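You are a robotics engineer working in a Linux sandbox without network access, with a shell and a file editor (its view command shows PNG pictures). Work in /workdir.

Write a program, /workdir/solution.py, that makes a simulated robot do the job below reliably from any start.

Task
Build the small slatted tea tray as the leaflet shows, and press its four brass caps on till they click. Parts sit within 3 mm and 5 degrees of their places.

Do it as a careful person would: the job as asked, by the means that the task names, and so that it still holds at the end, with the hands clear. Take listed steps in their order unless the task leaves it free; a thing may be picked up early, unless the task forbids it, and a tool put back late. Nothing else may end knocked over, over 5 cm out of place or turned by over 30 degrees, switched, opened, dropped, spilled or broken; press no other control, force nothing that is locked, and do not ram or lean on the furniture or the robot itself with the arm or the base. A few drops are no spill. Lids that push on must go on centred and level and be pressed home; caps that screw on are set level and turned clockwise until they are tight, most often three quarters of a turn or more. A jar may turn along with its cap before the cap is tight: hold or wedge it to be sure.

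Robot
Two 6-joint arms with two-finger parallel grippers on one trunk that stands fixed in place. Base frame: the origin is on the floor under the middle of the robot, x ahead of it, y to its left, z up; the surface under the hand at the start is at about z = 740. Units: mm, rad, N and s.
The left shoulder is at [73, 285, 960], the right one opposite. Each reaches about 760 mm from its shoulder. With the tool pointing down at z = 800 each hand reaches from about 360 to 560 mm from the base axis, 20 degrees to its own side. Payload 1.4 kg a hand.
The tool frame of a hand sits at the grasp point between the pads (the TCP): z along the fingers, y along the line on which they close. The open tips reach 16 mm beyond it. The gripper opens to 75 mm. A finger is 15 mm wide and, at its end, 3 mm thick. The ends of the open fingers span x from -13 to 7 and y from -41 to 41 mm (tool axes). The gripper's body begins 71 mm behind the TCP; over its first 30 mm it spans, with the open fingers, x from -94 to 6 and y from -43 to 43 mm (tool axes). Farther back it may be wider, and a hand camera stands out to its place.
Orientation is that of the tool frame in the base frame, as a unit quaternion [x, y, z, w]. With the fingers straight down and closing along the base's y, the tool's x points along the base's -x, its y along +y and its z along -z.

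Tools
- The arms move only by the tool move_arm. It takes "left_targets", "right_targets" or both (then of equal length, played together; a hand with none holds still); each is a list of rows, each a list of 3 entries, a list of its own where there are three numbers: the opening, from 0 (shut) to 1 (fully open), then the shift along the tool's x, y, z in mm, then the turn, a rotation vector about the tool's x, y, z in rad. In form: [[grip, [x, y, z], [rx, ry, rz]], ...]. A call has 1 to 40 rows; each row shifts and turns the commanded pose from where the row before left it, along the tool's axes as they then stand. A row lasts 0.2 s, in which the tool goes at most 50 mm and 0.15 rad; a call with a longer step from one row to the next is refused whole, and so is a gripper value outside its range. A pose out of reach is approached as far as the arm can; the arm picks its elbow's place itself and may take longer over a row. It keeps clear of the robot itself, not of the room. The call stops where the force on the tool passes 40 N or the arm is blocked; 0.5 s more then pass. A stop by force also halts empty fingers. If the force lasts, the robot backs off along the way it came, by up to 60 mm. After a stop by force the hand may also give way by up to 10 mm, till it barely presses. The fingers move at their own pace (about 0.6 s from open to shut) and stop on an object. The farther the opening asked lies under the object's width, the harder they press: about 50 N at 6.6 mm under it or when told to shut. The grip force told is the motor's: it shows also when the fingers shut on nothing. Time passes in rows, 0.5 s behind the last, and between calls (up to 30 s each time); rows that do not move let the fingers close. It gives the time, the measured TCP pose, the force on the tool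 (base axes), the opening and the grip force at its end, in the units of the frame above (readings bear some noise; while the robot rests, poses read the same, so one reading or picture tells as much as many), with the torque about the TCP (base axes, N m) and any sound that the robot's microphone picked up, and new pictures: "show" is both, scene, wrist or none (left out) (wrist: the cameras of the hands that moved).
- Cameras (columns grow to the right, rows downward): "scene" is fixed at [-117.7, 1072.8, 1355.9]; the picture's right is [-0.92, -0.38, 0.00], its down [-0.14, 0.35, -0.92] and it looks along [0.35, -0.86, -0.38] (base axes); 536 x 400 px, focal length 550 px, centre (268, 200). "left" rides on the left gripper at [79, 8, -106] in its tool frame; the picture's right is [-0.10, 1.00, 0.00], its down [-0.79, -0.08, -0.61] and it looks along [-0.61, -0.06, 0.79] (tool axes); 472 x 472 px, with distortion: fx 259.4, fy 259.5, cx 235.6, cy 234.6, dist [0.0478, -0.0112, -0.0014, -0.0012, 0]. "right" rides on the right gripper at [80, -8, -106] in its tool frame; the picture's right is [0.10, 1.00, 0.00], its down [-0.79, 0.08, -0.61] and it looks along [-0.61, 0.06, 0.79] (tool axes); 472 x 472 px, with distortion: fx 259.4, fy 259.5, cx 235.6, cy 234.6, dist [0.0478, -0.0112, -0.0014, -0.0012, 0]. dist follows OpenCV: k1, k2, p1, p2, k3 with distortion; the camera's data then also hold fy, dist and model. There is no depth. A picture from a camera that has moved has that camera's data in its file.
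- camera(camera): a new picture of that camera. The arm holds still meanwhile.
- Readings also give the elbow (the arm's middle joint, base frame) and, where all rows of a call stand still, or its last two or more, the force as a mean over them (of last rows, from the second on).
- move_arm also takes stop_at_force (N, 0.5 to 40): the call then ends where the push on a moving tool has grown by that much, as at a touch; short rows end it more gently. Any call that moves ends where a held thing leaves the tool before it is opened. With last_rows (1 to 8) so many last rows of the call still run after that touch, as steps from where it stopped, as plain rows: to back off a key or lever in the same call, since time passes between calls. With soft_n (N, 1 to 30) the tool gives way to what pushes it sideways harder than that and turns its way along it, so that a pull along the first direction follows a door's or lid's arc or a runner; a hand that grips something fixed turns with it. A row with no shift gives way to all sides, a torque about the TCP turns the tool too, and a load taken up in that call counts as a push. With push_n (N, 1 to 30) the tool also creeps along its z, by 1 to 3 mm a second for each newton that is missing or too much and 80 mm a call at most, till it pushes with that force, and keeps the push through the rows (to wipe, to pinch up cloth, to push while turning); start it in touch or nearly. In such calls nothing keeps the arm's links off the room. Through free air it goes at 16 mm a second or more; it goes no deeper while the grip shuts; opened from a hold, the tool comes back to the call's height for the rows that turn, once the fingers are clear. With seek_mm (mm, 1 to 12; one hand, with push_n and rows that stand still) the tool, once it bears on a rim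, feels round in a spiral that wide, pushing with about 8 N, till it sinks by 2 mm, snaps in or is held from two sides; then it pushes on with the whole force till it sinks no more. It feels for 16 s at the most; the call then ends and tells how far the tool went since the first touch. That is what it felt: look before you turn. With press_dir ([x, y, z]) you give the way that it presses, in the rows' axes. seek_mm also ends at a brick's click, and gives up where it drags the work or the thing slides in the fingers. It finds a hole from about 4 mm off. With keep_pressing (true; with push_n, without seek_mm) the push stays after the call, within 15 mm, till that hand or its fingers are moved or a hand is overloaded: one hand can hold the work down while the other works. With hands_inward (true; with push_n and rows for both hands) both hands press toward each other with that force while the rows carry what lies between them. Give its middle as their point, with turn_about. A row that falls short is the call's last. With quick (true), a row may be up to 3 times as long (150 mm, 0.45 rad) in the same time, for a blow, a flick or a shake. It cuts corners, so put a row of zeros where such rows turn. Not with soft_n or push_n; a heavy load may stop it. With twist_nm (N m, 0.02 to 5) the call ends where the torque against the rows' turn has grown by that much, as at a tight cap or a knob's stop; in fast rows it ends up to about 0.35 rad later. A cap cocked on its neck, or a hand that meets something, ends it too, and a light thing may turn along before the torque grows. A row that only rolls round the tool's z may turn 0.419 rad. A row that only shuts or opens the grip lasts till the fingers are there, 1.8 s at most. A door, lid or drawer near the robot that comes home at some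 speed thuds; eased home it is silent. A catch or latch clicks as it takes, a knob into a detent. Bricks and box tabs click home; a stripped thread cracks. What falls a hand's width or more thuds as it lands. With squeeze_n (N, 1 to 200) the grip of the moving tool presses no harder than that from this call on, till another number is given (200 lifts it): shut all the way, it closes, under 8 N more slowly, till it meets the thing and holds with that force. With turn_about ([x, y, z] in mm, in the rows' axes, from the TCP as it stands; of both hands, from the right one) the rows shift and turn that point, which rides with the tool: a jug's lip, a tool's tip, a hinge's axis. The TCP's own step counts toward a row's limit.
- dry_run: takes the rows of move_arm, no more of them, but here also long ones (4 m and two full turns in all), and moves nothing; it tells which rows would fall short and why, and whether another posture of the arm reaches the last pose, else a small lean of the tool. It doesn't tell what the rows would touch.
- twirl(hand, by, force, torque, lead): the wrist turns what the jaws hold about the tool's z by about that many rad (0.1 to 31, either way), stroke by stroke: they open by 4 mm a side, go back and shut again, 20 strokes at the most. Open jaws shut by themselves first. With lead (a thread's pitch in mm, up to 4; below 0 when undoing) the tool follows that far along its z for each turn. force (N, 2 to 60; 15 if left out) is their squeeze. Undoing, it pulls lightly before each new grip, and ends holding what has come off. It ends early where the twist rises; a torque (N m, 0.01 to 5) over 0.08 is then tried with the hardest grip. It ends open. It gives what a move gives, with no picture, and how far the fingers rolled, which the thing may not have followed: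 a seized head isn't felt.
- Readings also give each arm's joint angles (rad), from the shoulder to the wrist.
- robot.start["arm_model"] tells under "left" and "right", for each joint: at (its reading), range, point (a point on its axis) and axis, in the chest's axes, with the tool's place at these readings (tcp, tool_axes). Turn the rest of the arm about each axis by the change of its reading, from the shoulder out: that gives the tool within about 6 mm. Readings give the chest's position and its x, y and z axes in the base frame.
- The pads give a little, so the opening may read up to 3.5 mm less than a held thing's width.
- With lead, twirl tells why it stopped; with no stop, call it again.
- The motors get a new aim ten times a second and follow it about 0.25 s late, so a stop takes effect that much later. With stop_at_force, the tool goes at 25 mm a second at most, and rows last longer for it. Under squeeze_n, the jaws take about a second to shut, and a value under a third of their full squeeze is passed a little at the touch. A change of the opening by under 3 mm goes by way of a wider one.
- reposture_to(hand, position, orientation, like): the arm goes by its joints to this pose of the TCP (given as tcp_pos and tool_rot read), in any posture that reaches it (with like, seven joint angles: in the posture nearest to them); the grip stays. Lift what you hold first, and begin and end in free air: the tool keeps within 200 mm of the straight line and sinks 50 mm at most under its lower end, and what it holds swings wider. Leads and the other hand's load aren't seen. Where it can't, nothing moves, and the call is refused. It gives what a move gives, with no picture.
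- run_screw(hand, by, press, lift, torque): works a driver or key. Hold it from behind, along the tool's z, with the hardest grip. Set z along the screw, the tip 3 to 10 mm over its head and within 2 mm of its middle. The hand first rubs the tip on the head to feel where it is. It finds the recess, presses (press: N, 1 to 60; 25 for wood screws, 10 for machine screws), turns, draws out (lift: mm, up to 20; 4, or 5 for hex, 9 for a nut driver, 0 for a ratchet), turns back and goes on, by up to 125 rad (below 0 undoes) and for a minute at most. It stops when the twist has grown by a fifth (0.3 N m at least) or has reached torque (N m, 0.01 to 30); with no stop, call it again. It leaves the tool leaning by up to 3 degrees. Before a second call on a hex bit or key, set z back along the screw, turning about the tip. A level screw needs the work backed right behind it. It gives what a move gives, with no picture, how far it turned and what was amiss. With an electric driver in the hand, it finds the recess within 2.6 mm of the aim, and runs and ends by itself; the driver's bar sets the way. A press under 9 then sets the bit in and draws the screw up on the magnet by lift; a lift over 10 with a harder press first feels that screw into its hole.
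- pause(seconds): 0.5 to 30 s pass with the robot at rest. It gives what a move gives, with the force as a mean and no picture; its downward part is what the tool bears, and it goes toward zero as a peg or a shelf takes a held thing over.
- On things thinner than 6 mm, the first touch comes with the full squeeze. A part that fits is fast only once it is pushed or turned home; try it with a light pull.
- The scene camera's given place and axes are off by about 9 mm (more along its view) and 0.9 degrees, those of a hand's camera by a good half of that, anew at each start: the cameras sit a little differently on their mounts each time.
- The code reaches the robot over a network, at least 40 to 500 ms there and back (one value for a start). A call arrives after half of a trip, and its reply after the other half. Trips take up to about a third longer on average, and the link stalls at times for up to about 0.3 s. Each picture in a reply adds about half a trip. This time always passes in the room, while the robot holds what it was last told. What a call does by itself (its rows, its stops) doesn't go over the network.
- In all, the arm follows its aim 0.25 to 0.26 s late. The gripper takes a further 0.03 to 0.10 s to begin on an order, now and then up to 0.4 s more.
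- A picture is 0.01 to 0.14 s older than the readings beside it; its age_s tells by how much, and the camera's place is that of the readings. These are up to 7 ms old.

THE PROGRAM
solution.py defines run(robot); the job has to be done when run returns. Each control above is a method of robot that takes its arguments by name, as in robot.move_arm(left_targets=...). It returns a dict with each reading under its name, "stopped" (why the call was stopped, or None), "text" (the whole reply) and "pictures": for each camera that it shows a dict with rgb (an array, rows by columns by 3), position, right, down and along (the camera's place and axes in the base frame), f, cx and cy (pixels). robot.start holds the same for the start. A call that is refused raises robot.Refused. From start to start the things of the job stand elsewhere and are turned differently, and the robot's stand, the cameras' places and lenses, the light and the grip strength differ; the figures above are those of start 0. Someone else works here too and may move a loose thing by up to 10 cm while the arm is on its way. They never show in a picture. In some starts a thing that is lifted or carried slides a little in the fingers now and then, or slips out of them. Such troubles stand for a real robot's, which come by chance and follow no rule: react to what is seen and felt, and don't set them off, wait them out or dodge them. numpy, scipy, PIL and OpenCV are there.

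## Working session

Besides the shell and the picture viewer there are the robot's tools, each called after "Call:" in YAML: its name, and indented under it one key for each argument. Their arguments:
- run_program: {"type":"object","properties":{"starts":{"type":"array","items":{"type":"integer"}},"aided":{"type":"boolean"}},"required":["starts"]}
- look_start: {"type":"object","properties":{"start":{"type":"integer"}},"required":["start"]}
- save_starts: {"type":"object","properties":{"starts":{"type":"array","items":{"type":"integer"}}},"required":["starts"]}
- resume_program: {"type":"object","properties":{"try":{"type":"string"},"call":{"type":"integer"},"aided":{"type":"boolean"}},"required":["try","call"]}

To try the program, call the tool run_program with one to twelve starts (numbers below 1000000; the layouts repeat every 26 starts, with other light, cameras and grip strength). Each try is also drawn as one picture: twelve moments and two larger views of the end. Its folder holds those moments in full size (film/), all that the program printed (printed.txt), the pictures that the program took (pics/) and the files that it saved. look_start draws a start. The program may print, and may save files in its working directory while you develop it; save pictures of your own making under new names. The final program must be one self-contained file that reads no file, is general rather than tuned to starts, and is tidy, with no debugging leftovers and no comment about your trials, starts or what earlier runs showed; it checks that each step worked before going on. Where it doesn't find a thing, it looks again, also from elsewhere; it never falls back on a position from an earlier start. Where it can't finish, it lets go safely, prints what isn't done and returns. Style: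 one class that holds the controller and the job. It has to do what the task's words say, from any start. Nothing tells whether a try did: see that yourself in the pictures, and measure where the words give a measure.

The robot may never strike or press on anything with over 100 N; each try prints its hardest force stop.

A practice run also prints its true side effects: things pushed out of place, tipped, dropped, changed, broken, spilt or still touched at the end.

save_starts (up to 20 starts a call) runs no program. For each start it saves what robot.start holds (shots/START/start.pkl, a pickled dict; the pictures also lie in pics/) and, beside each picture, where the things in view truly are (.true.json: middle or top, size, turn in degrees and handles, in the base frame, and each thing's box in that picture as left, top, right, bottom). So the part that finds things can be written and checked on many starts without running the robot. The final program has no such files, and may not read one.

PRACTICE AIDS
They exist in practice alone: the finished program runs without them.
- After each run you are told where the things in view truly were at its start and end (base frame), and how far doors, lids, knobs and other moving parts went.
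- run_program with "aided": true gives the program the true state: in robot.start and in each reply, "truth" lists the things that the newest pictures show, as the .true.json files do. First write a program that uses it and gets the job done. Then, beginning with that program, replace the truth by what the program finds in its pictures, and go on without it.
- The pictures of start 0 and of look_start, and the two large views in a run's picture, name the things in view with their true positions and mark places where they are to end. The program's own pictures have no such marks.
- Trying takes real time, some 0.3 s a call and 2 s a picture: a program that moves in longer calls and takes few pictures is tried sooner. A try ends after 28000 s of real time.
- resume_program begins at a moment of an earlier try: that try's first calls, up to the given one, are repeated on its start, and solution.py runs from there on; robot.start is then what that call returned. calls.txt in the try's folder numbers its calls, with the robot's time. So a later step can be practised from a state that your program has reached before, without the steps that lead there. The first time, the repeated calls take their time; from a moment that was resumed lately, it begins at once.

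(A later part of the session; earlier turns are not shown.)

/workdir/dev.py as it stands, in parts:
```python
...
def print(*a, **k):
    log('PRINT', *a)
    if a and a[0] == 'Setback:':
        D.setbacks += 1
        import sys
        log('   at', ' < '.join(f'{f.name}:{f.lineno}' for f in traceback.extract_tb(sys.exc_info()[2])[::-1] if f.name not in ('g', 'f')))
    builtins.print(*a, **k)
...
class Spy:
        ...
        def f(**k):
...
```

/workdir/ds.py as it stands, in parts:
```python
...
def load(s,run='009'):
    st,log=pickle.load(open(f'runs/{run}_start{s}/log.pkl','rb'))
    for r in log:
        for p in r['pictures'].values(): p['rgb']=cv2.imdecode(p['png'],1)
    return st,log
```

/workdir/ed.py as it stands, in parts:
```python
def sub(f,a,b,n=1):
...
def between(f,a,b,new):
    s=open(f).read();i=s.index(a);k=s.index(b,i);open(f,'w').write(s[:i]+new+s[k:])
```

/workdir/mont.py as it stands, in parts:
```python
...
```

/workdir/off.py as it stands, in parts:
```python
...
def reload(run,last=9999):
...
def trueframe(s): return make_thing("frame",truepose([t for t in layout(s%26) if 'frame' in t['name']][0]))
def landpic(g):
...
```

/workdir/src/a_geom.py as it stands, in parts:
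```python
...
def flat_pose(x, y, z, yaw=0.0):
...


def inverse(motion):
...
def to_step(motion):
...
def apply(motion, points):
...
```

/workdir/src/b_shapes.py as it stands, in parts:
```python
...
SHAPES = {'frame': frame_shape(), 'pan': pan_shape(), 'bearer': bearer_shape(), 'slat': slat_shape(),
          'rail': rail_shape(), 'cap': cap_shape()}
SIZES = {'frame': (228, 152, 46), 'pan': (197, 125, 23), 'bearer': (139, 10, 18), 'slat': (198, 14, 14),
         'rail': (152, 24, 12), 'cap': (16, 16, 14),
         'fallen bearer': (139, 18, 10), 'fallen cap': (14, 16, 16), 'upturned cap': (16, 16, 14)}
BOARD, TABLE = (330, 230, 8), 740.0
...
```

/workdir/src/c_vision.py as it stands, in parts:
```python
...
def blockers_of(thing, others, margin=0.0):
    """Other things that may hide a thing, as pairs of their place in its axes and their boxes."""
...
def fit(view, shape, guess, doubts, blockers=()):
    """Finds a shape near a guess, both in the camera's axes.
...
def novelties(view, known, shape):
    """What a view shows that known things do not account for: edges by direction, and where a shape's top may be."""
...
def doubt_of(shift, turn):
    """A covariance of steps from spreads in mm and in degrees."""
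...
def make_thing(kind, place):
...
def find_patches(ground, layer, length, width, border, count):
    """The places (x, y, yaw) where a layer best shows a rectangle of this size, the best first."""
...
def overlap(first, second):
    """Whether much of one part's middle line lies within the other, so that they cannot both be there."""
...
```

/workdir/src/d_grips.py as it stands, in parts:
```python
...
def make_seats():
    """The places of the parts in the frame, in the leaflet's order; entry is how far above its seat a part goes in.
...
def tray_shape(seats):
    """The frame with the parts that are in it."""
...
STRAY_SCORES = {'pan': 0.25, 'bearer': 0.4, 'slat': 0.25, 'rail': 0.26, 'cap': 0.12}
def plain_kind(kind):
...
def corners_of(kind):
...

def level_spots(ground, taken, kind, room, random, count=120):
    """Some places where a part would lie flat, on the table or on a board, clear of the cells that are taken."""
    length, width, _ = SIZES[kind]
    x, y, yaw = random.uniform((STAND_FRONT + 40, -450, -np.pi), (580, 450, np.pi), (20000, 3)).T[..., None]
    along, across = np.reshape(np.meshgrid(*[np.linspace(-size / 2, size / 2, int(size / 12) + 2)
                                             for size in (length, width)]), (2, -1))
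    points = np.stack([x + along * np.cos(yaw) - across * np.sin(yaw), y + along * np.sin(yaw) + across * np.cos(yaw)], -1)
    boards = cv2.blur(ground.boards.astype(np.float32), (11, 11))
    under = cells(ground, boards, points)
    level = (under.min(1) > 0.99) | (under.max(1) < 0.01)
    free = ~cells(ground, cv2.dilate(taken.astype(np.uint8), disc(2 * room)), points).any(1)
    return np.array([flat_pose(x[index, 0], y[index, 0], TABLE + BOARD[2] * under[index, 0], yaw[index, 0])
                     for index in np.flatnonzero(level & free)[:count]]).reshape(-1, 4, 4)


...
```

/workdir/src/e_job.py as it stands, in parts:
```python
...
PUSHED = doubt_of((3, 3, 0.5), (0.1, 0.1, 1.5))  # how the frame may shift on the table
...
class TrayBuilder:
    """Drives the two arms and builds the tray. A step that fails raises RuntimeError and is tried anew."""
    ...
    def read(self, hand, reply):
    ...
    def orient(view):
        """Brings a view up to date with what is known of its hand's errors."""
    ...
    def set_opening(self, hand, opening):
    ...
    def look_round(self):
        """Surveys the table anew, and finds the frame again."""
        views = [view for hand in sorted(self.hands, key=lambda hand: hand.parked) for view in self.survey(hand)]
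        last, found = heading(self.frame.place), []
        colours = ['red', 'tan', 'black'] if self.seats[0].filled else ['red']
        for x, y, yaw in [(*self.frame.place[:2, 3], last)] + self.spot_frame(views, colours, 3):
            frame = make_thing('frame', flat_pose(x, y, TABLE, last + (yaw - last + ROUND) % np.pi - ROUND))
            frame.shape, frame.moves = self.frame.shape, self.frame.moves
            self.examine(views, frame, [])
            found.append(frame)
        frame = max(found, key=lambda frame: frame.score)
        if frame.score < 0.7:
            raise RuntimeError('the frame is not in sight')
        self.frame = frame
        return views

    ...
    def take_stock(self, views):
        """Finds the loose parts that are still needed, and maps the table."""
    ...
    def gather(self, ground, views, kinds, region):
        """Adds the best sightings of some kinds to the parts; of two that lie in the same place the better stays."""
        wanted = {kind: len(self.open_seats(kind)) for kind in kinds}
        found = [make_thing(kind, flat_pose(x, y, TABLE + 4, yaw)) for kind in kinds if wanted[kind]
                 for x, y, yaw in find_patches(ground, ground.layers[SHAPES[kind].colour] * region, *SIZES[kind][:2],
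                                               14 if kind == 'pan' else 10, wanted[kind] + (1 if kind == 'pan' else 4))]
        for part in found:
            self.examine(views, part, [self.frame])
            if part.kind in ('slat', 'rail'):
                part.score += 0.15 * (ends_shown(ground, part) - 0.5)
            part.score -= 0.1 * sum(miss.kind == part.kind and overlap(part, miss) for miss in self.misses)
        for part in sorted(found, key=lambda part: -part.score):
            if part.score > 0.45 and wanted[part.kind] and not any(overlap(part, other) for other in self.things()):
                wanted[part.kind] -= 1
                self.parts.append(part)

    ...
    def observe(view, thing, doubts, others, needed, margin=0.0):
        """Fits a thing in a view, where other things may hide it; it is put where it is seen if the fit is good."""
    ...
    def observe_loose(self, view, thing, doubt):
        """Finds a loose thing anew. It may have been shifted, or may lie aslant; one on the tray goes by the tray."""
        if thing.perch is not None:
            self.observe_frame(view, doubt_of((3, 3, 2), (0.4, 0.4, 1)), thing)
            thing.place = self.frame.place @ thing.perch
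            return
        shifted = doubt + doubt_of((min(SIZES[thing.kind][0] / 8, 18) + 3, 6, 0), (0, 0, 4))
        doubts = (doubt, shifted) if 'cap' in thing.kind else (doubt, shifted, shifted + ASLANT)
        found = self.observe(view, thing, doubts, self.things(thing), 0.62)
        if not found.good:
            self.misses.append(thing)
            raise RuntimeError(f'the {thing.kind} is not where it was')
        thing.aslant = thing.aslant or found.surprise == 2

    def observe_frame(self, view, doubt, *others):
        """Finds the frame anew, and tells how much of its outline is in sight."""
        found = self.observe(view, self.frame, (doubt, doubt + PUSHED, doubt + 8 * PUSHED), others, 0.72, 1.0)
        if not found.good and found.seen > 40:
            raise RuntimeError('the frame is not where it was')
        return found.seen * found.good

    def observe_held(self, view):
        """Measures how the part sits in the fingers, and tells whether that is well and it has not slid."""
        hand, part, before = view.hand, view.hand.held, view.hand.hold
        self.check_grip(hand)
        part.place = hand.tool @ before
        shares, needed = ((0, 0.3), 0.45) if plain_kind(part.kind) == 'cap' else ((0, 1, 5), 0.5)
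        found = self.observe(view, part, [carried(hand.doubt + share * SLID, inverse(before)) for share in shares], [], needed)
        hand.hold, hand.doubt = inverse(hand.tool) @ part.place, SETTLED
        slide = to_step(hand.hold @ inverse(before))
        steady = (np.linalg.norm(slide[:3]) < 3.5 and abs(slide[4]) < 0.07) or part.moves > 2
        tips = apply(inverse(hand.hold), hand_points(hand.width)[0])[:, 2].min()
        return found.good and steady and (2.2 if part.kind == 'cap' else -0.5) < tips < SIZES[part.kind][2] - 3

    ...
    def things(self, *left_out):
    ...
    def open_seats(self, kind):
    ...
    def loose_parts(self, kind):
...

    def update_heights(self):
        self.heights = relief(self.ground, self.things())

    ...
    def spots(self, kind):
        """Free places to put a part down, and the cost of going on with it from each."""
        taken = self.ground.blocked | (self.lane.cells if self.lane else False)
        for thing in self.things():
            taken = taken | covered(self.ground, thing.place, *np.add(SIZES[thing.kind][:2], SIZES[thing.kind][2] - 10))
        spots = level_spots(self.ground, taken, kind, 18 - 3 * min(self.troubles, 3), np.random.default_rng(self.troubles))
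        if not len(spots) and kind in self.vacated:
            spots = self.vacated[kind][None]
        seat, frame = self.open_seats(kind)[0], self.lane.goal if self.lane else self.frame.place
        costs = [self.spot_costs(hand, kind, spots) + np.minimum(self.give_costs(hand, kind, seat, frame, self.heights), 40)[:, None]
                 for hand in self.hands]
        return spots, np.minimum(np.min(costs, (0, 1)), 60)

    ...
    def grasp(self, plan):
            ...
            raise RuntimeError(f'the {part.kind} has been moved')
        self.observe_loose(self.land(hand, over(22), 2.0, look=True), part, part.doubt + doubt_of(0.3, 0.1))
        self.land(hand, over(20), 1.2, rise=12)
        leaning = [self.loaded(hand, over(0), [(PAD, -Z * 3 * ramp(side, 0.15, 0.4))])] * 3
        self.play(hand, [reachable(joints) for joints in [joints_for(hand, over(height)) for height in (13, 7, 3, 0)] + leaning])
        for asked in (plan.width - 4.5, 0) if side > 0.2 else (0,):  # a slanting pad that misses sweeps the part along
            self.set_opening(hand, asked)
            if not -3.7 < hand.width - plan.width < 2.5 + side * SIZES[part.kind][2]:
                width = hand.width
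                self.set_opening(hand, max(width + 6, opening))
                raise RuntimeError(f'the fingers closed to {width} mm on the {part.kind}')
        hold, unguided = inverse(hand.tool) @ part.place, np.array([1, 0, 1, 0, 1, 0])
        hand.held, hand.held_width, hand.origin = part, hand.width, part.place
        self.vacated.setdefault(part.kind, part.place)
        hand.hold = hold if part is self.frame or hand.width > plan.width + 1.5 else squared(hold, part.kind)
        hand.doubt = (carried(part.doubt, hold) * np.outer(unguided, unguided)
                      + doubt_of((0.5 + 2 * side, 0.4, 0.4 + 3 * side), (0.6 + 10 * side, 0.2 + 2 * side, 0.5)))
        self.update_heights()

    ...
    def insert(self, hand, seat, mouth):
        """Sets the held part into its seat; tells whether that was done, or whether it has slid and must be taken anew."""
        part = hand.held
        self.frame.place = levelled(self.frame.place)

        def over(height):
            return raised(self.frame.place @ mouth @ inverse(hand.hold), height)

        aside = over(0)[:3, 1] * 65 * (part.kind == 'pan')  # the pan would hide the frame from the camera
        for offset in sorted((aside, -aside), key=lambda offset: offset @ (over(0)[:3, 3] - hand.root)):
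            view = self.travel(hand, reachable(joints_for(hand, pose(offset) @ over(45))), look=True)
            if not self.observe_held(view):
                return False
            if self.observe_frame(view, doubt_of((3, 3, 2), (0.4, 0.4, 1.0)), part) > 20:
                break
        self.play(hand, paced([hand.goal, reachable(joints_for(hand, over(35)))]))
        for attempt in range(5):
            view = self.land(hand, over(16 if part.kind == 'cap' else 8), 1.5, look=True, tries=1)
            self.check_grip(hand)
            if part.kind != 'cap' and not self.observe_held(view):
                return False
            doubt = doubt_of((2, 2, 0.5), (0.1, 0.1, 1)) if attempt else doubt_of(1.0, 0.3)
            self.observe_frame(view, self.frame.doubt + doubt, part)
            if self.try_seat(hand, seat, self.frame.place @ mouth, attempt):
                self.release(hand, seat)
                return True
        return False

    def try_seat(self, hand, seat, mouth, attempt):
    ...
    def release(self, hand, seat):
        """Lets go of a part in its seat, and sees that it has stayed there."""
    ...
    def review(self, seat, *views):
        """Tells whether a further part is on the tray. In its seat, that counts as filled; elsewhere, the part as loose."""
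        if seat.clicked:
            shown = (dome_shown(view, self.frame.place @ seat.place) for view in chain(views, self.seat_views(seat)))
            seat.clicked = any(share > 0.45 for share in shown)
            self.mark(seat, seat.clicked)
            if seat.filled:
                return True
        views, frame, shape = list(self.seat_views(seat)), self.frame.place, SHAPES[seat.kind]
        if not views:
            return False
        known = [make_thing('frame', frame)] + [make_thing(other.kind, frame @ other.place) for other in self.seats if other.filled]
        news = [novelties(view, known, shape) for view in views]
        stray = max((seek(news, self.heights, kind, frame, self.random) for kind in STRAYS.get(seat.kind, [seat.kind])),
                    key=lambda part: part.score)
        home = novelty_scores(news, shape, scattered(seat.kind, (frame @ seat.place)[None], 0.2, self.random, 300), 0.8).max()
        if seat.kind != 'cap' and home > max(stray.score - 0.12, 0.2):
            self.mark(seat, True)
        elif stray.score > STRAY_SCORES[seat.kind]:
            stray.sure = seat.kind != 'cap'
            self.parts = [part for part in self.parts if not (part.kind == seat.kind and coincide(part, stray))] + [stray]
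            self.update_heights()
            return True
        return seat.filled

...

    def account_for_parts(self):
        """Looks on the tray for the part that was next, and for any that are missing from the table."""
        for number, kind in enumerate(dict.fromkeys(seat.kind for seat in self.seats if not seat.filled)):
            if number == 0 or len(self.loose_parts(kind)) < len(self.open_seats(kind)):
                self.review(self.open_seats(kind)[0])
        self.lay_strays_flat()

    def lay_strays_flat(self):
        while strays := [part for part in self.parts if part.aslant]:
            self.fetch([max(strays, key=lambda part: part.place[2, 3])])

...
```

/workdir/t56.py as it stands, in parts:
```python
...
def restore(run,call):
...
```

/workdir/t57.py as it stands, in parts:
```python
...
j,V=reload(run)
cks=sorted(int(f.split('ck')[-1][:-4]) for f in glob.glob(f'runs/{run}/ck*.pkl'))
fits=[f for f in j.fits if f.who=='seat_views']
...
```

```bash
cd /workdir && awk -F'[][ ]' '($2>=62 && $2<=107) || ($2>=214 && $2<=245)' runs/037_start16/log.txt | grep -v "  land\|loose" | cut -c1-160; grep STOCK runs/037_start16/log.txt | head -2 | tr ' ' '\n' | paste -sd' ' | cut -c1-1100;  python3 mont.py 3 0.5 $(for i in 318 319 376; do find runs/037_start16 -name "v$i.jpg"; done) $(grep "seat_views" runs/037_start16/log.txt | awk '{print $3}' | sed -n '1p;5p;6p' | while read v; do find runs/037_start16 -name "v$(printf %03d ${v#v}).jpg"; done)
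```

```text
[62 192s]   v41 frame frame mer 0.94 sup 0.90 s0 n 150 moved [0.8 0.5 0.9] [-0.5 -0.2 -0.2] sd [0.1 0.1 0.2] | err [-0.7  1.   2. ] 
[62 192s] GRASP pan right cost 2.4 direct True at [ 657.9 -359.   743.7] tool [ 0.   5.3 22.5] lean -36.0 side 0.0
[70 216s]   closed 49.5 hold [1.1 0.1 0.7] [ 0.6 -0.4 -0.4]
[71 218s]   v44 held pan mer 0.86 sup 0.93 s0 n 73 moved [-0.4 -0.3  0.2] [0.1 0.7 0.3] sd [0.4 0.9 0.4] | err [ 3.9 -0.8  2.7] 
[71 218s]   picked True tips 6.6
[71 218s] INSERT pan [0.  0.  7.5] q [0.52, 0.77, 1.51, 0.35, 0.42, 0.63]
[72 222s]   v45 held pan mer 0.84 sup 0.91 s1 n 79 moved [-0.   0.2 -4.9] [-0.4  0.   0.3] sd [0.2 1.2 0.6] | err [1.9 3.4 0.1] 
[72 222s]   inserted False
[72 222s] PUT DOWN pan
[73 227s]   v46 held pan mer 0.91 sup 0.96 s0 n 79 moved [-0. -0.  0.] [-0.  0.  0.] sd [0.2 0.3 0.1] | err [ 3.5 -0.8  1.9] 
[78 235s] GRASP pan right cost 2.4 direct True at [ 656.  -359.4  750.2] tool [ 0.   5.3 22.5] lean -36.0 side 0.0
[88 253s]   closed 49.4 hold [1.7 0.1 0.6] [ 0.6 -0.3 -0.3]
[89 255s]   v50 held pan mer 0.83 sup 0.86 s0 n 75 moved [-0.5 -1.   0.2] [-0.   0.7 -0.4] sd [0.4 0.7 0.3] | err [ 2.4 -0.9  3.1] 
[89 255s]   picked True tips 6.3
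[89 255s] INSERT pan [0.  0.  7.5] q [0.52, 0.77, 1.5, 0.37, 0.41, 0.64]
[90 259s]   v51 held pan mer 0.82 sup 0.89 s1 n 80 moved [ 0.2 -1.5 -5.6] [-0.4 -0.   0.5] sd [0.3 1.2 0.6] | err [ 0.9  3.2 -0. ] 
[90 259s]   inserted False
[90 259s] PUT DOWN pan
[91 264s]   v52 held pan mer 0.91 sup 0.91 s0 n 80 moved [-0. -0. -0.] [0.  0.  0.1] sd [0.2 0.3 0.1] | err [ 3.  -0.2  1.3] 
[96 272s] GRASP pan right cost 2.4 direct True at [ 657.  -357.2  750.1] tool [ 0.   5.3 22.5] lean -36.0 side 0.0
[106 290s]   closed 49.3 hold [2.1 0.1 0.5] [ 0.6 -0.1  0.3]
[107 290s] STOP move_arm stopped in row 5 (right hand): the held thing left the tool; the commanded pose is now the measured one
[107 292s] REGAIN
[214 678s]   v133 seat_views frame mer 0.97 sup 0.96 s0 n 233 moved [ 0.5 -0.9  0.4] [-0.1 -0.3  0.1] sd [0.1 0.1 0.1] | err [-0.3  1.2  0.4] 
[214 678s]   seek pan 0.20 at [-160.9  129.3   41.2] 145.0 tilt 26.0 | err [-47.2 170.8  32.6]
[214 678s]   home -0.36
[214 678s]   REVIEW pan [0.  0.  7.5] False False
[214 678s] GRASP pan right cost 2.7 direct True at [ 653.8 -355.   744. ] tool [ 0.   5.3 22.5] lean -36.0 side 0.0
[221 700s]   closed 49.6 hold [ 0.  -0.   3.5] [-0.2 -1.2  0.6]
[222 702s]   v136 held pan mer 0.83 sup 0.88 s0 n 72 moved [-0.2 -1.1 -0. ] [-0.  -0.  -0.3] sd [0.4 0.7 0.3] | err [ 2.1 -1.1  3.9] 
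[222 702s]   picked True tips 5.1
[222 702s] INSERT pan [0.  0.  7.5] q [0.51, 0.78, 1.5, 0.35, 0.43, 0.64]
[223 706s]   v137 held pan mer 0.87 sup 0.93 s1 n 79 moved [ 0.2 -1.8 -7.4] [-0.8 -0.2  0.5] sd [0.2 1.2 0.6] | err [1.2 3.2 0.3] 
[223 706s]   inserted False
[223 706s] PUT DOWN pan
[224 710s]   v138 held pan mer 0.90 sup 0.95 s0 n 79 moved [ 0. -0. -0.] [ 0. -0.  0.] sd [0.2 0.3 0.1] | err [ 2.6 -0.7  2.1] 
[229 718s] GRASP pan right cost 3.2 direct True at [ 657.4 -357.8  750.1] tool [ 0.   4.5 22.9] lean -30.0 side 0.0
[237 733s]   closed 49.3 hold [-1.1 -0.1 -1. ] [-0.3 -0.7  0.8]
[238 735s]   v142 held pan mer 0.85 sup 0.80 s0 n 76 moved [-0.3 -1.   0.4] [ 0.1  0.1 -0.6] sd [0.3 0.7 0.4] | err [ 1.4 -1.4  3.6] 
[238 735s]   picked True tips 8.7
[238 735s] INSERT pan [0.  0.  7.5] q [0.54, 0.83, 1.36, 0.54, 0.36, 0.65]
[239 739s]   v143 held pan mer 0.69 sup 0.71 s0 n 76 moved [ 0.  -0.1  0. ] [ 0.  -0.  -0.1] sd [0.2 0.3 0.2] | err [1.1 2.4 0.6] 
[239 739s]   v143 frame frame mer 0.95 sup 0.93 s0 n 39 moved [-0.4 -1.9 -0.1] [-0.   0.2 -0.1] sd [0.5 0.6 0.9] | err [ 0.7  2.1 -0.1] 
[242 744s]   v144 held pan mer 0.78 sup 0.83 s0 n 76 moved [-0.   0.1 -0.2] [ 0.  -0.  -0.1] sd [0.2 0.3 0.2] | err [1.5 1.8 0.8] 
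[242 744s]   v144 frame frame mer 0.82 sup 0.83 s0 n 48 moved [0.1 0.8 0.7] [-0.3 -0.2  0.2] sd [0.1 0.1 0.2] | err [0.5 1.1 0.6] 
[50 143s] STOCK pan[658, -359, 744]:0.80 slat[630, 272, 748]:1.07 slat[415, 272, 747]:1.05 slat[526, 295, 747]:1.04 slat[459, 141, 738]:1.02 slat[589, 275, 746]:0.99 slat[458, 272, 748]:0.97 rail[392, -328, 745]:0.95 bearer[711, 320, 747]:0.91 cap[544, -158, 744]:0.89 cap[452, -150, 746]:0.88 bearer[674, 273, 747]:0.87 cap[367, -119, 741]:0.80 cap[455, -459, 742]:0.74 [130 359s] STOCK pan[653, -355, 744]:0.80 slat[631, 272, 748]:1.07 slat[588, 273, 747]:1.07 slat[526, 294, 747]:1.04 slat[414, 273, 748]:1.04 slat[461, 142, 739]:1.02 rail[394, -327, 741]:1.02 slat[458, 272, 747]:0.97 cap[543, -158, 746]:0.93 bearer[675, 273, 748]:0.91 bearer[712, 320, 747]:0.90 cap[452, -151, 744]:0.82 cap[456, -458, 741]:0.80 cap[368, -121, 741]:0.75
```

View /workdir/v/a.png

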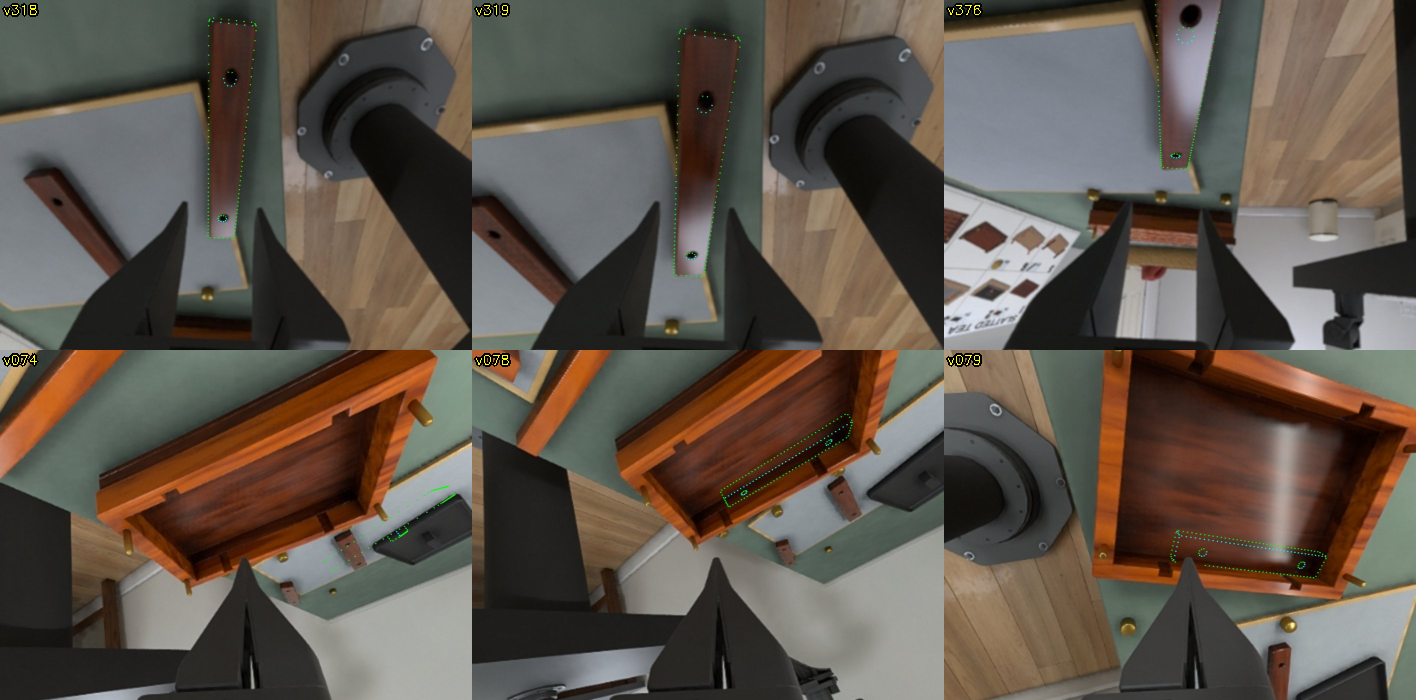

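```bash
cd /workdir && grep -H "loose.*BAD\|held.*BAD" runs/02[6-9]*/log.txt runs/03*/log.txt | sed 's/runs.//; s/.log.txt:.*s]//; s/moved.*|/|/' | cut -c1-110 | head -50; grep -h " loose " runs/02[6-9]*/log.txt runs/03*/log.txt | grep -v BAD | awk '{k=$5; m=$7; if (k=="fallen"||k=="upturned") next; n[k]++; if (m<0.7) a[k]++; if (m<0.8) b[k]++} END {for (k in n) print k, n[k], a[k]+0, b[k]+0}'; sed -n '/^def balanced/,/^def visible_edges/p' src/c_vision.py
cat > t59.py <<'E'
exec(open('t56.py').read())
run=sys.argv[1]
j,V=reload(run,38)
k=restore(run,min(int(f.split('ck')[-1][:-4]) for f in glob.glob(f'runs/{run}/ck*.pkl')))
j.frame=trueframe(int(run.split('start')[1])); j.vacated={}
ex=TrayBuilder.examine
def examine(s,views,thing,others):
    p=thing.place[:3,3]; ex(s,views,thing,others)
    if thing.kind=='rail': print(thing.kind,p.round(),thing.place[:3,3].round(),round(thing.score,2))
TrayBuilder.examine=examine
j.take_stock([v for v in V.values() if v.width<5])
print([(p.kind,round(p.score,2)) for p in j.parts])
cv2.imwrite('v/a.png',np.hstack([landpic(j.ground),np.repeat((j.ground.layers['red']*255).astype(np.uint8).T[::-1,::-1,None],3,2)]))
E
python3 t59.py 037_start16
```

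```text
026_start12   v105 loose slat mer 0.28 sup 0.25 col 0.32 n 68 | err [17.2  8.1 -6. ] BAD
026_start12   v156 loose rail mer 0.00 sup 0.00 col 0.00 n 0 | err [-0.5 -5.5 -4.2] BAD
026_start12   v176 loose rail mer 0.00 sup 0.00 col 0.00 n 0 | err [ 3.5 -3.5 -5.2] BAD
026_start2   v105 loose slat mer 0.10 sup 0.15 col 0.00 n 85 | err [ 55.5 -36.3   0.8] BAD
026_start4   v99 loose bearer mer 0.57 sup 0.42 col 0.77 n 152 | err [ 9.3  1.1 -2. ] BAD
026_start4   v142 loose bearer mer 0.61 sup 0.43 col 0.89 n 134 | err [ 16.4  -1.1 -50.2] BAD
032_start17   v61 loose cap mer 0.18 sup 0.26 s0 n 17 | err [  2.5 -43.2  -1. ] BAD
032_start17   v318 loose cap mer 0.61 sup 0.59 s0 n 19 | err [5.8 1.2 0.3] BAD
032_start5   v174 loose rail mer 0.00 sup 0.00 s0 n 139 | err [-15.4  80.5   3.2] BAD
032_start7   v294 loose cap mer 0.62 sup 0.51 s0 n 20 | err [-1.8 -1.  -1.4] BAD
034_start7   v164 loose cap mer 0.09 sup 0.11 s1 n 17 | err [-54.4  14.1   0. ] BAD
034_start9   v242 loose cap mer 0.00 sup 0.00 s0 n 17 | err [-79.5 -28.5   0. ] BAD
034_start9   v268 held cap mer 0.44 sup 0.60 s0 n 8 | err [-0.4  1.9 -2.6] BAD
034_start9   v278 held cap mer 0.42 sup 0.58 s0 n 7 | err [ 0.1  2.9 -2.6] BAD
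037_start16   v319 loose rail mer 0.58 sup 0.61 s0 n 141 | err [ 0.4 -1.1  1.7] BAD
037_start16   v343 loose rail mer 0.57 sup 0.60 s0 n 141 | err [ 0.2 -1.   1.4] BAD
037_start16   v376 loose rail mer 0.60 sup 0.64 s0 n 95 | err [-0.7 -2.6  1. ] BAD
pan 85 0 1
slat 427 0 3
cap 228 8 42
bearer 164 0 6
rail 130 3 5
frame 24 0 0
def balanced(rgb):
    """The picture without its colour cast; the gripper's grey body, always in view, is the reference."""
    rows, columns = rgb.shape[:2]
    grey = rgb[int(rows * 0.81):int(rows * 0.91), int(columns * 0.38):int(columns * 0.62)].reshape(-1, 3).mean(0) + 2
    return (rgb * np.clip(grey[1] / grey, 0.8, 1.25)).astype(np.float32)


def colour_maps(image):
    """For each colour of the work, how far each pixel is of it (0 to 1); brightness counts against the table's."""
    red, green, blue = np.log(blurred(image, 0.6) + 6).transpose(2, 0, 1)
    warm, yellow = red - green, green - blue
    table = ramp(warm, -0.03, -0.08) * ramp(yellow, 0.0, 0.05)
    bare = green[table > 0.9]
    lit = green - (np.percentile(bare, 60) if len(bare) > 3000 else np.median(green[-60:-30, 190:280]) + 0.8)
    reddish = ramp(warm - 0.2 * yellow, 0.08, 0.26) * ramp(warm, 0.15, 0.32)
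    neutral = ramp(np.hypot(warm, yellow), 0.14, 0.07)
    return {'red': reddish, 'green': table,
            'tan': ramp(yellow, 0.14, 0.26) * ramp(warm, -0.02, 0.06) * ramp(warm - 0.2 * yellow, 0.26, 0.16),
            'brass': ramp(yellow, 0.35, 0.6) * ramp(warm, -0.02, 0.05) * ramp(warm - 0.2 * yellow, 0.2, 0.1),
            'pale': neutral * ramp(lit, -0.5, -0.3),
            'black': neutral * ramp(lit, -0.1, -0.3)}


def edge_maps(image):
    """Edge strength (0 to 1) across each of eight directions."""
    smooth = np.sqrt(blurred(image, 0.8) + 8)
    across, down = cv2.Sobel(smooth, cv2.CV_32F, 1, 0), cv2.Sobel(smooth, cv2.CV_32F, 0, 1)
    xx, yy, xy = [cv2.transform(product, np.ones((1, 3))) for product in (across * across, down * down, across * down)]
    angles = np.arange(8) * np.pi / 8
    strengths = [cv2.sqrt(np.abs(xx * float(c * c) + yy * float(s * s) + xy * float(2 * c * s)))
                 for c, s in zip(np.cos(angles), np.sin(angles))]
    strengths = [np.maximum(strength - strengths[index - 4], 0) for index, strength in enumerate(strengths)]
    return [strength / (strength + 3) for strength in strengths]


def direction_of(vectors):
    return np.round(np.arctan2(vectors[..., 1], vectors[..., 0]) * 8 / np.pi).astype(int) % 8


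def gripper_mask(lens, size, mount, width, margin):
    """True where the hand does not hide the room."""
    mask = np.ones(size, np.uint8)
    tip = [(6, 0, 14.3), (6, 2.7, 13.6), (-8.4, 0, 11.6)]
    knee = [(6.2, 0, -14), (6.2, 7.5, -14), (-30.5, 1, -14), (-30.5, 6, -14)]
    base = [(6.1, 1, -62), (6.1, 27.5, -62), (-72, 3, -62), (-72, 20, -62)]
    solids = [(np.array(a + b) + Y * width / 2) * (1, sign, 1) for a, b in ((tip, knee), (knee, base)) for sign in (1, -1)]
    for solid in solids:
        pixels = project(lens, apply(inverse(mount), solid))
        cv2.fillConvexPoly(mask, cv2.convexHull(np.round(pixels).astype(np.int32)), 0)
    mask[int(project(lens, apply(inverse(mount), (6, 0, -56)))[1]):] = 0
    return cv2.erode(mask, np.ones((2 * margin + 1,) * 2, np.uint8), borderValue=0) > 0


def picture_layers(view, key):
    """A view's balanced image, or its colour or edge maps blurred to a scale; those of the latest view are kept."""
    if view is not LATEST.view:
        LATEST.view, LATEST.layers = view, {IMAGE: balanced(view.rgb)}
    layers, (name, scale) = LATEST.layers, key
    if key not in layers:
        if scale:
            sharp = picture_layers(view, (name, 0))
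            layers[key] = np.array([blurred(layer, scale) for layer in sharp]) if name == 'edges' else blurred(sharp, scale)
        elif name == 'edges':
            layers[key] = edge_maps(layers[IMAGE])
        else:
            layers.update({(colour, 0): layer for colour, layer in colour_maps(layers[IMAGE]).items()})
    return layers[key]


def hidden(points, eye, boxes):
    """Which points have one of the boxes between them and the eye."""
    if not len(boxes):
        return np.zeros(len(points), bool)
    towards = eye - points
    towards = np.where(np.abs(towards) < 1e-6, 1e-6, towards)
    cuts = (boxes[None] - points[:, None, None]) / towards[:, None, None]
    enter, leave = cuts.min(2).max(2), cuts.max(2).min(2)
    return ((enter < leave) & (leave > 0) & (enter < 1)).any(1)


def blockers_of(thing, others, margin=0.0):
    """Other things that may hide a thing, as pairs of their place in its axes and their boxes."""
    return [(inverse(thing.place) @ other.place, other.shape.boxes + [[-margin], [margin]])
            for other in others if other is not thing]


def visible_edges(view, shape, place, blockers=()):
rail [ 394. -328.  744.] [ 392. -328.  745.] 0.87
rail [634. 296. 744.] [631. 310. 737.] 0.68
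rail [590. 250. 744.] [588. 243. 733.] 0.67
rail [528. 316. 744.] [524. 316. 743.] 0.67
rail [460. 294. 744.] [453. 298. 747.] 0.63
rail [434. 144. 744.] [436. 148. 738.] 0.56
[('pan', np.float64(0.8)), ('slat', np.float64(1.07)), ('slat', np.float64(1.05)), ('slat', np.float64(1.04)), ('slat', np.float64(1.02)), ('slat', np.float64(0.99)), ('slat', np.float64(0.97)), ('rail', np.float64(0.95)), ('bearer', np.float64(0.91)), ('cap', np.float64(0.89)), ('cap', np.float64(0.88)), ('bearer', np.float64(0.87)), ('cap', np.float64(0.8)), ('cap', np.float64(0.74))]
```

View /workdir/v/a.png

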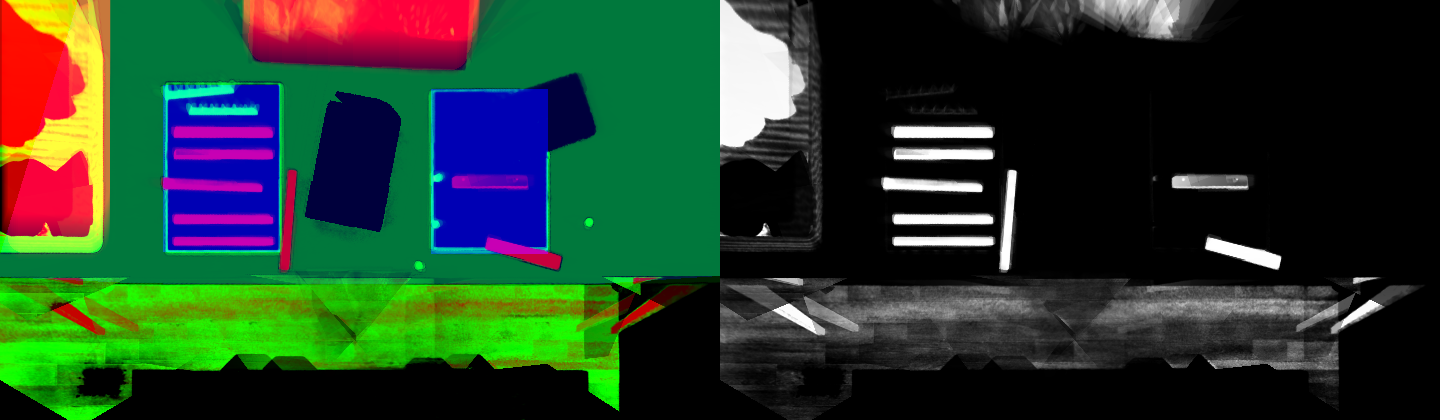

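```bash
cd /workdir && cat > t60.py <<'E'
exec(open('t56.py').read())
from multiprocessing import Pool
def work(run):
    j,V=reload(run); rng=np.random.default_rng(0); out=[]
    fits=[f for f in j.fits if f.who=='observe_frame' and f.merit>0.65]
    if 'start15' in run: fits=fits[:2]
    for f in fits[::2]:
        v=V[f.n]; v.hand.errors=f.errors; j.orient(v)
        seats=make_seats()
        for s,fl in zip(seats,f.filled): s.filled=fl
        shape=tray_shape(seats)
        others=[Record(shape=SHAPES[k],place=p) for k,p in f.others]
        for mag in (0,8,25,70):
            a=rng.uniform(0,6.3)
            guess=f.place@flat_pose(mag*np.cos(a),mag*np.sin(a),0,rng.normal()*mag/300)
            th=Record(place=guess,shape=shape)
            d=doubt_of((3,3,2),(0.4,0.4,1.0))
            r=fit(v,shape,inverse(v.camera)@guess,(d,d+PUSHED,d+8*PUSHED),blockers_of(th,others,1.0))
            e=inverse(f.place)@v.camera@r.place
            err=np.abs(apply(e,corners_of('frame'))-corners_of('frame')).max()
            out.append((sum(f.filled),mag,r.merit,r.support,r.seen,r.surprise,err,len(others) and f.others[0][0]=='pan'))
    return out
if __name__=='__main__':
    R=np.array(sum(Pool(4).map(work,['037_start16','037_start21','037_start14','036_start0','034_start9','034_start17','034_start7','037_start15']),[]),float)
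    np.save('fr.npy',R)
    for lo,hi in ((0,45),(45,90),(90,180),(180,999)):
        m=(R[:,4]>=lo)&(R[:,4]<hi)
        t,fa=R[m&(R[:,6]<3)],R[m&(R[:,6]>6)]
        print(lo,hi,'true',len(t),'merit',np.percentile(t[:,2],[0,5,25]),'sup',np.percentile(t[:,3],[0,5,25]),'| false',len(fa),'merit',np.percentile(fa[:,2],[75,95,99,100]),'sup',np.percentile(fa[:,3],[75,95,99,100]))
        for s in range(3):
            q=fa[fa[:,5]==s]
            if len(q): print('    false s',s,len(q),np.sort(q[:,2])[-4:])
E
nproc; time python3 t60.py
```

```text
2
0 45 true 13 merit [0.71 0.77 0.93] sup [0.66 0.7  0.89] | false 12 merit [0.77 0.86 0.87 0.87] sup [0.71 0.83 0.86 0.86]
    false s 0 10 [0.68 0.75 0.84 0.87]
    false s 2 2 [0.77 0.78]
45 90 true 34 merit [0.81 0.88 0.93] sup [0.79 0.82 0.89] | false 23 merit [0.73 0.94 0.97 0.98] sup [0.66 0.91 0.95 0.96]
    false s 0 6 [0.38 0.75 0.84 0.94]
    false s 1 9 [0.52 0.65 0.91 0.98]
    false s 2 8 [0.58 0.7  0.72 0.8 ]
90 180 true 130 merit [0.78 0.84 0.9 ] sup [0.68 0.76 0.85] | false 60 merit [0.74 0.89 0.93 0.93] sup [0.62 0.83 0.89 0.9 ]
    false s 0 20 [0.76 0.76 0.84 0.93]
    false s 1 7 [0.72 0.86 0.91 0.93]
    false s 2 33 [0.85 0.86 0.86 0.89]
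180 999 true 249 merit [0.76 0.81 0.85] sup [0.63 0.72 0.78] | false 181 merit [0.81 0.87 0.92 0.95] sup [0.72 0.81 0.88 0.93]
    false s 0 90 [0.89 0.92 0.93 0.95]
    false s 1 28 [0.85 0.86 0.87 0.88]
    false s 2 63 [0.83 0.83 0.85 0.85]
real	4m59.606s
user	9m42.046s
sys	0m9.670s
```

```bash
cd /workdir && python3 - <<'E'
import numpy as np
np.set_printoptions(precision=2,suppress=True,linewidth=170)
R=np.load('fr.npy')
for lo,hi in ((0,2),(3,6),(7,15)):
  for mag in (0,8,25,70):
    q=R[(R[:,0]>=lo)&(R[:,0]<=hi)&(R[:,1]==mag)]
    f=q[q[:,6]>4]
    print('filled',lo,hi,'mag',mag,'n',len(q),'wrong',len(f),'accepted',(f[:,2]>0.72).sum(),'err of accepted',np.sort(f[f[:,2]>0.72][:,6]).round()[[0,-1]] if (f[:,2]>0.72).any() else '', 'merit',np.percentile(f[:,2],[25,50,90]) if len(f) else '', 'true merit',np.percentile(q[q[:,6]<4][:,2],[0,50]) if (q[:,6]<4).any() else '')
E
```

```text
filled 0 2 mag 0 n 42 wrong 1 accepted 1 err of accepted [4. 4.] merit [0.83 0.83 0.83] true merit [0.71 0.96]
filled 0 2 mag 8 n 42 wrong 3 accepted 1 err of accepted [7. 7.] merit [0.63 0.68 0.73] true merit [0.8  0.96]
filled 0 2 mag 25 n 42 wrong 9 accepted 7 err of accepted [ 5. 17.] merit [0.75 0.84 0.96] true merit [0.82 0.95]
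filled 0 2 mag 70 n 42 wrong 42 accepted 6 err of accepted [35. 49.] merit [0.32 0.42 0.76] true merit 
filled 3 6 mag 0 n 45 wrong 0 accepted 0 err of accepted  merit  true merit [0.81 0.92]
filled 3 6 mag 8 n 45 wrong 0 accepted 0 err of accepted  merit  true merit [0.81 0.92]
filled 3 6 mag 25 n 45 wrong 18 accepted 16 err of accepted [ 6. 29.] merit [0.77 0.81 0.93] true merit [0.83 0.92]
filled 3 6 mag 70 n 45 wrong 45 accepted 14 err of accepted [22. 81.] merit [0.43 0.62 0.8 ] true merit 
filled 7 15 mag 0 n 92 wrong 0 accepted 0 err of accepted  merit  true merit [0.76 0.88]
filled 7 15 mag 8 n 92 wrong 17 accepted 16 err of accepted [ 4. 11.] merit [0.87 0.88 0.94] true merit [0.76 0.87]
filled 7 15 mag 25 n 92 wrong 60 accepted 55 err of accepted [ 5. 35.] merit [0.76 0.8  0.86] true merit [0.77 0.87]
filled 7 15 mag 70 n 92 wrong 91 accepted 24 err of accepted [14. 74.] merit [0.54 0.62 0.78] true merit [0.92 0.92]
```

```bash
cd /workdir && cp -r src src_ctx11 && cat > p5.py <<'E'
from ed import *
between(E,'''    def observe_frame(self''','''    def observe_held(self''','''    def observe_frame(self, view, doubt, *others):
        """Finds the frame anew, and tells how much of its outline is in sight. A mere glimpse may not shift it far."""
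        frame, needed = Record(**vars(self.frame)), 0.72 - 0.03 * min(self.troubles, 3)
        found = self.observe(view, frame, (doubt, doubt + PUSHED, doubt + 8 * PUSHED), others, needed, 1.0)
        shift = np.linalg.norm(to_step(inverse(self.frame.place) @ frame.place) * (1, 1, 1, 100, 100, 100))
        if found.seen < 52 and (shift > 4.5 or not found.good):
            return 0.0
        if not found.good:
            raise RuntimeError('the frame is not where it was')
        self.frame.place, self.frame.doubt = frame.place, frame.doubt
        return found.seen

''')
sub(E,"if frame.score < 0.7:","if frame.score < 0.62:")
sub(E,"""                self.release(hand, seat)
                return True
        return False
""","""                self.release(hand, seat)
                return True
        raise RuntimeError(f'the {part.kind} does not go into its seat')
""")
between(E,'''    def account_for_parts(self''','''    def lay_strays_flat(self''','''    def account_for_parts(self):
        """Looks on the tray for parts that have been handled and are not plainly on the table."""
        for kind in dict.fromkeys(seat.kind for seat in self.seats if seat.kind in self.vacated):
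            if sum(part.score > 0.78 for part in self.loose_parts(kind)) < len(self.open_seats(kind)):
                self.review(self.open_seats(kind)[0])
        self.lay_strays_flat()

''')
sub(E,"self.vacated.setdefault(part.kind, part.place)","self.vacated.setdefault(plain_kind(part.kind), part.place)")
sub(E,"""        news = [novelties(view, known, shape) for view in views]
""","""        known += [part for part in self.parts if part.score > 0.85 and not part.aslant]
        news = [novelties(view, known, shape) for view in views]
""")
sub(E,"elif stray.score > STRAY_SCORES[seat.kind]:","elif stray.score > STRAY_SCORES[seat.kind] + 0.04 * self.misses_at(stray):")
sub(E,"part.score -= 0.1 * sum(miss.kind == part.kind and overlap(part, miss) for miss in self.misses)","part.score -= 0.1 * self.misses_at(part)")
sub(E,"""    def update_heights(self):""","""    def misses_at(self, part):
        \"\"\"How often such a part was thought to be at this place and was not there.\"\"\"
        return sum(miss.kind == part.kind and overlap(part, miss) for miss in self.misses)

    def update_heights(self):""")
sub(E,"""                width = hand.width
                self.set_opening(hand, max(width + 6, opening))
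""","""                width = hand.width
                self.misses += [part] if part.perch is not None else []
                self.set_opening(hand, max(width + 6, opening))
""")
sub(E,"""        spots = level_spots(self.ground, taken, kind, 18 - 3 * min(self.troubles, 3), np.random.default_rng(self.troubles))
""","""        random = np.random.default_rng(self.troubles + sum(part.moves for part in self.parts))
        spots = level_spots(self.ground, taken, kind, 18 - 3 * min(self.troubles, 3), random)
""")
sub(G,"def level_spots(ground, taken, kind, room, random, count=120):","def level_spots(ground, taken, kind, room, random, count=180):")
sub(G,'''    """Some places where a part would lie flat, on the table or on a board, clear of the cells that are taken."""''','''    """Places, well spread, where a part would lie flat on the table or on a board, clear of the cells that are taken."""''')
sub(G,"""    return np.array([flat_pose(x[index, 0], y[index, 0], TABLE + BOARD[2] * under[index, 0], yaw[index, 0])
                     for index in np.flatnonzero(level & free)[:count]]).reshape(-1, 4, 4)
""","""    spots = np.c_[x, y, TABLE + BOARD[2] * under[:, 0], yaw][level & free]
    _, unlike = np.unique(np.c_[spots[:, :2] // 50, spots[:, 3] % np.pi // 1.05 * (length > 20)], axis=0, return_index=True)
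    return np.array([flat_pose(*spot) for spot in spots[random.permutation(unlike)[:count]]]).reshape(-1, 4, 4)
""")
sub(E,"""        found = [make_thing(kind, flat_pose(x, y, TABLE + 4, yaw)) for kind in kinds if wanted[kind]
                 for x, y, yaw in find_patches(ground, ground.layers[SHAPES[kind].colour] * region, *SIZES[kind][:2],
                                               14 if kind == 'pan' else 10, wanted[kind] + (1 if kind == 'pan' else 4))]
""","""        spare = {'pan': 1, 'rail': 4 + len(self.open_seats('slat'))}  # any slat may pass for a rail at first
        found = [make_thing(kind, flat_pose(x, y, TABLE + 4, yaw)) for kind in kinds if wanted[kind]
                 for x, y, yaw in find_patches(ground, ground.layers[SHAPES[kind].colour] * region, *SIZES[kind][:2],
                                               14 if kind == 'pan' else 10, wanted[kind] + spare.get(kind, 4))]
""")
sub(E,"self.things(thing), 0.62)","self.things(thing), 0.62 if 'bearer' in thing.kind else 0.52)")
sub(E,"steady = (np.linalg.norm(slide[:3]) < 3.5 and abs(slide[4]) < 0.07) or part.moves > 2",
      "steady = (np.linalg.norm(slide[:3]) < (8 if part.kind == 'pan' else 3.5) and abs(slide[4]) < 0.07) or part.moves > 2")
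E
cat ed.py | head -20; python3 p5.py && grep -n "vacated\|def observe_held\|def lay_strays" src/e_job.py && ./mk.sh && (time python3 mock.py 15 16) 2>&1 | tail -12; for d in runs/0[23]*; do [ -f $d/printed.txt ] && echo -n "${d#runs/}:$(grep -c 'tray is built' $d/printed.txt) "; done
```

```text
def sub(f,a,b,n=1):
    s=open(f).read();assert s.count(a)>=1,(f,a);assert n==0 or s.count(a)==n,(f,a,s.count(a));open(f,'w').write(s.replace(a,b))
A='src/a_geom.py';C='src/c_vision.py';E='src/e_job.py';B='src/b_shapes.py';G='src/d_grips.py'
def between(f,a,b,new):
    s=open(f).read();i=s.index(a);k=s.index(b,i);open(f,'w').write(s[:i]+new+s[k:])
28:        self.parts, self.misses, self.vacated = [], [], {}
401:    def observe_held(self, view):
491:        if not len(spots) and kind in self.vacated:
492:            spots = self.vacated[kind][None]
609:        self.vacated.setdefault(plain_kind(part.kind), part.place)
909:        for kind in dict.fromkeys(seat.kind for seat in self.seats if seat.kind in self.vacated):
914:    def lay_strays_flat(self):
2361 solution.py
15 1279s 429c 51cpu (12, 'bL') cL> cR> cR> DRAGR[375,-76]3 pR bL bL sL sL sL sL sL sL rR rR cR cL cR cR |
16 1077s 368c 26cpu (19, 'sL') DRAGL[369,0]20 pR bLs24 bL8s32 sL sL sL sL sL sL rR rR cR cR cR cR |

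real	1m18.743s
user	1m16.549s
sys	0m2.152s
020_start12:0 020_start5:0 020_start8:0 021_start12:0 021_start2:0 021_start22:0 021_start6:0 021_start8:0 022_start5:0 022_start6:0 022_start8:0 023_start5:0 023_start8:0 024_start6:0 024_start8:0 025_start2:0 025_start22:1 025_start8:0 026_start11:0 026_start12:0 026_start17:0 026_start2:1 026_start24:0 026_start4:0 026_start5:0 026_start7:0 027_start7:0 028_start1:1 028_start12:0 028_start17:0 028_start18:1 028_start24:1 028_start3:0 028_start5:0 028_start7:0 029_start3:1 029_start5:0 030_start7:0 032_start17:0 032_start20:1 032_start5:1 032_start7:0 033_start5:0 034_start14:0 034_start17:1 034_start7:1 034_start9:1 035_start0:0 036_start0:1 037_start14:1 037_start15:0 037_start16:1 037_start21:1 
```

```bash
cd /workdir && head -c 900 runs/037_start14/calls.txt; echo; sed -n 200,203p runs/037_start14/calls.txt | cut -c1-400; ls runs/037_start14/pics | sed -n '1,12p'; cat runs/037_start14/pics/$(ls runs/037_start14/pics | grep json | sed -n 9p) | head -c 900; cat src/a_geom.py | head -60
```

```text
1 1.8 s move_arm
2 3.5 s move_arm
3 7.5 s move_arm
4 10.5 s move_arm
5 12.3 s move_arm
6 15.3 s move_arm
7 18.5 s move_arm
8 21.7 s move_arm
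9 24.7 s move_arm
10 27.5 s move_arm
11 30.6 s move_arm
12 33.6 s move_arm
13 36.4 s move_arm
14 39.4 s move_arm
15 40.4 s move_arm
16 41.1 s move_arm
17 42.4 s move_arm
18 43.2 s move_arm
19 46.5 s move_arm
20 48.3 s move_arm
21 51.3 s move_arm
22 54.5 s move_arm
23 57.5 s move_arm
24 60.6 s move_arm
25 63.4 s move_arm
26 66.4 s move_arm
27 69.3 s move_arm
28 72.2 s move_arm
29 75.4 s move_arm
30 76.5 s move_arm
31 77.3 s move_arm
32 78.9 s move_arm
33 79.7 s move_arm
34 84.2 s move_arm
35 87.2 s move_arm
36 90.6 s move_arm
37 93.5 s move_arm
38 96.8 s move_arm
39 99.9 s move_arm
40 103.3 s move_arm
41 106.0 s move_arm
42 113.0 s move_arm
43 119.4 s move_arm
44 122.2 s move_arm
45 125.6 s move_arm
46 129.9 s move_arm
47 133.1 s move_arm
48 137.1 s 
200 582.6 s move_arm
201 584.4 s move_arm
202 586.1 s move_arm
203 588.1 s move_arm
000_left.json
000_left.png
000_right.json
000_right.png
000_scene.json
000_scene.png
006_left.json
006_left.png
007_left.json
007_left.png
009_left.json
009_left.png
{"position": [313.4, 468.0, 1039.5], "right": [-0.4486, 0.8936, 0.0167], "down": [0.6082, 0.2916, 0.7383], "along": [0.6548, 0.3413, -0.6743], "f": 259.4, "cx": 235.6, "cy": 234.6, "fy": 259.5, "dist": [0.0478, -0.0112, -0.0014, -0.0012, 0], "model": "radial", "age_s": 0.02}"""Builds the slatted tea tray: pan, bearers, slats, end rails and caps go into or onto the frame."""
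from itertools import chain, product
from types import SimpleNamespace as Record

import cv2
import numpy as np

# ---------------------------------------------------------------- rigid motions (mm, rad)

X, Y, Z = np.eye(3)
DOWN = np.diag([-1.0, 1.0, -1.0])


def rotation(vector):
    return cv2.Rodrigues(np.asarray(vector, float))[0]


def skew(vector):
    x, y, z = vector
    return np.array([[0, -z, y], [z, 0, -x], [-y, x, 0]])


def spin(axis, angles):
    """The rotation about an axis by an angle, or by each of a stack of them."""
    cross, angles = skew(axis), np.asarray(angles)[..., None, None]
    return np.eye(3) + np.sin(angles) * cross + (1 - np.cos(angles)) * (cross @ cross)


def quaternion_matrix(quaternion):
    *axis, w = unit(np.asarray(quaternion, float))
    return np.eye(3) + 2 * w * skew(axis) + 2 * skew(axis) @ skew(axis)


def rotation_vector(matrix):
    sine = np.array([matrix[2, 1] - matrix[1, 2], matrix[0, 2] - matrix[2, 0], matrix[1, 0] - matrix[0, 1]]) / 2
    size, cosine = np.linalg.norm(sine), (np.trace(matrix) - 1) / 2
    if size < 1e-4:
        return sine if cosine > 0 else cv2.Rodrigues(np.ascontiguousarray(matrix))[0].ravel()
    return sine * np.arctan2(size, cosine) / size


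def pose(position=(0, 0, 0), matrix=None):
    result = np.eye(4)
    result[:3, 3] = position
    if matrix is not None:
        result[:3, :3] = matrix
    return result


def poses(positions, matrices):
    result = np.zeros(matrices.shape[:-2] + (4, 4))
    result[..., :3, :3], result[..., :3, 3], result[..., 3, 3] = matrices, positions, 1
    return result


def flat_pose(x, y, z, yaw=0.0):
    return pose((x, y, z), rotation(Z * yaw))


def inverse(motion):
```

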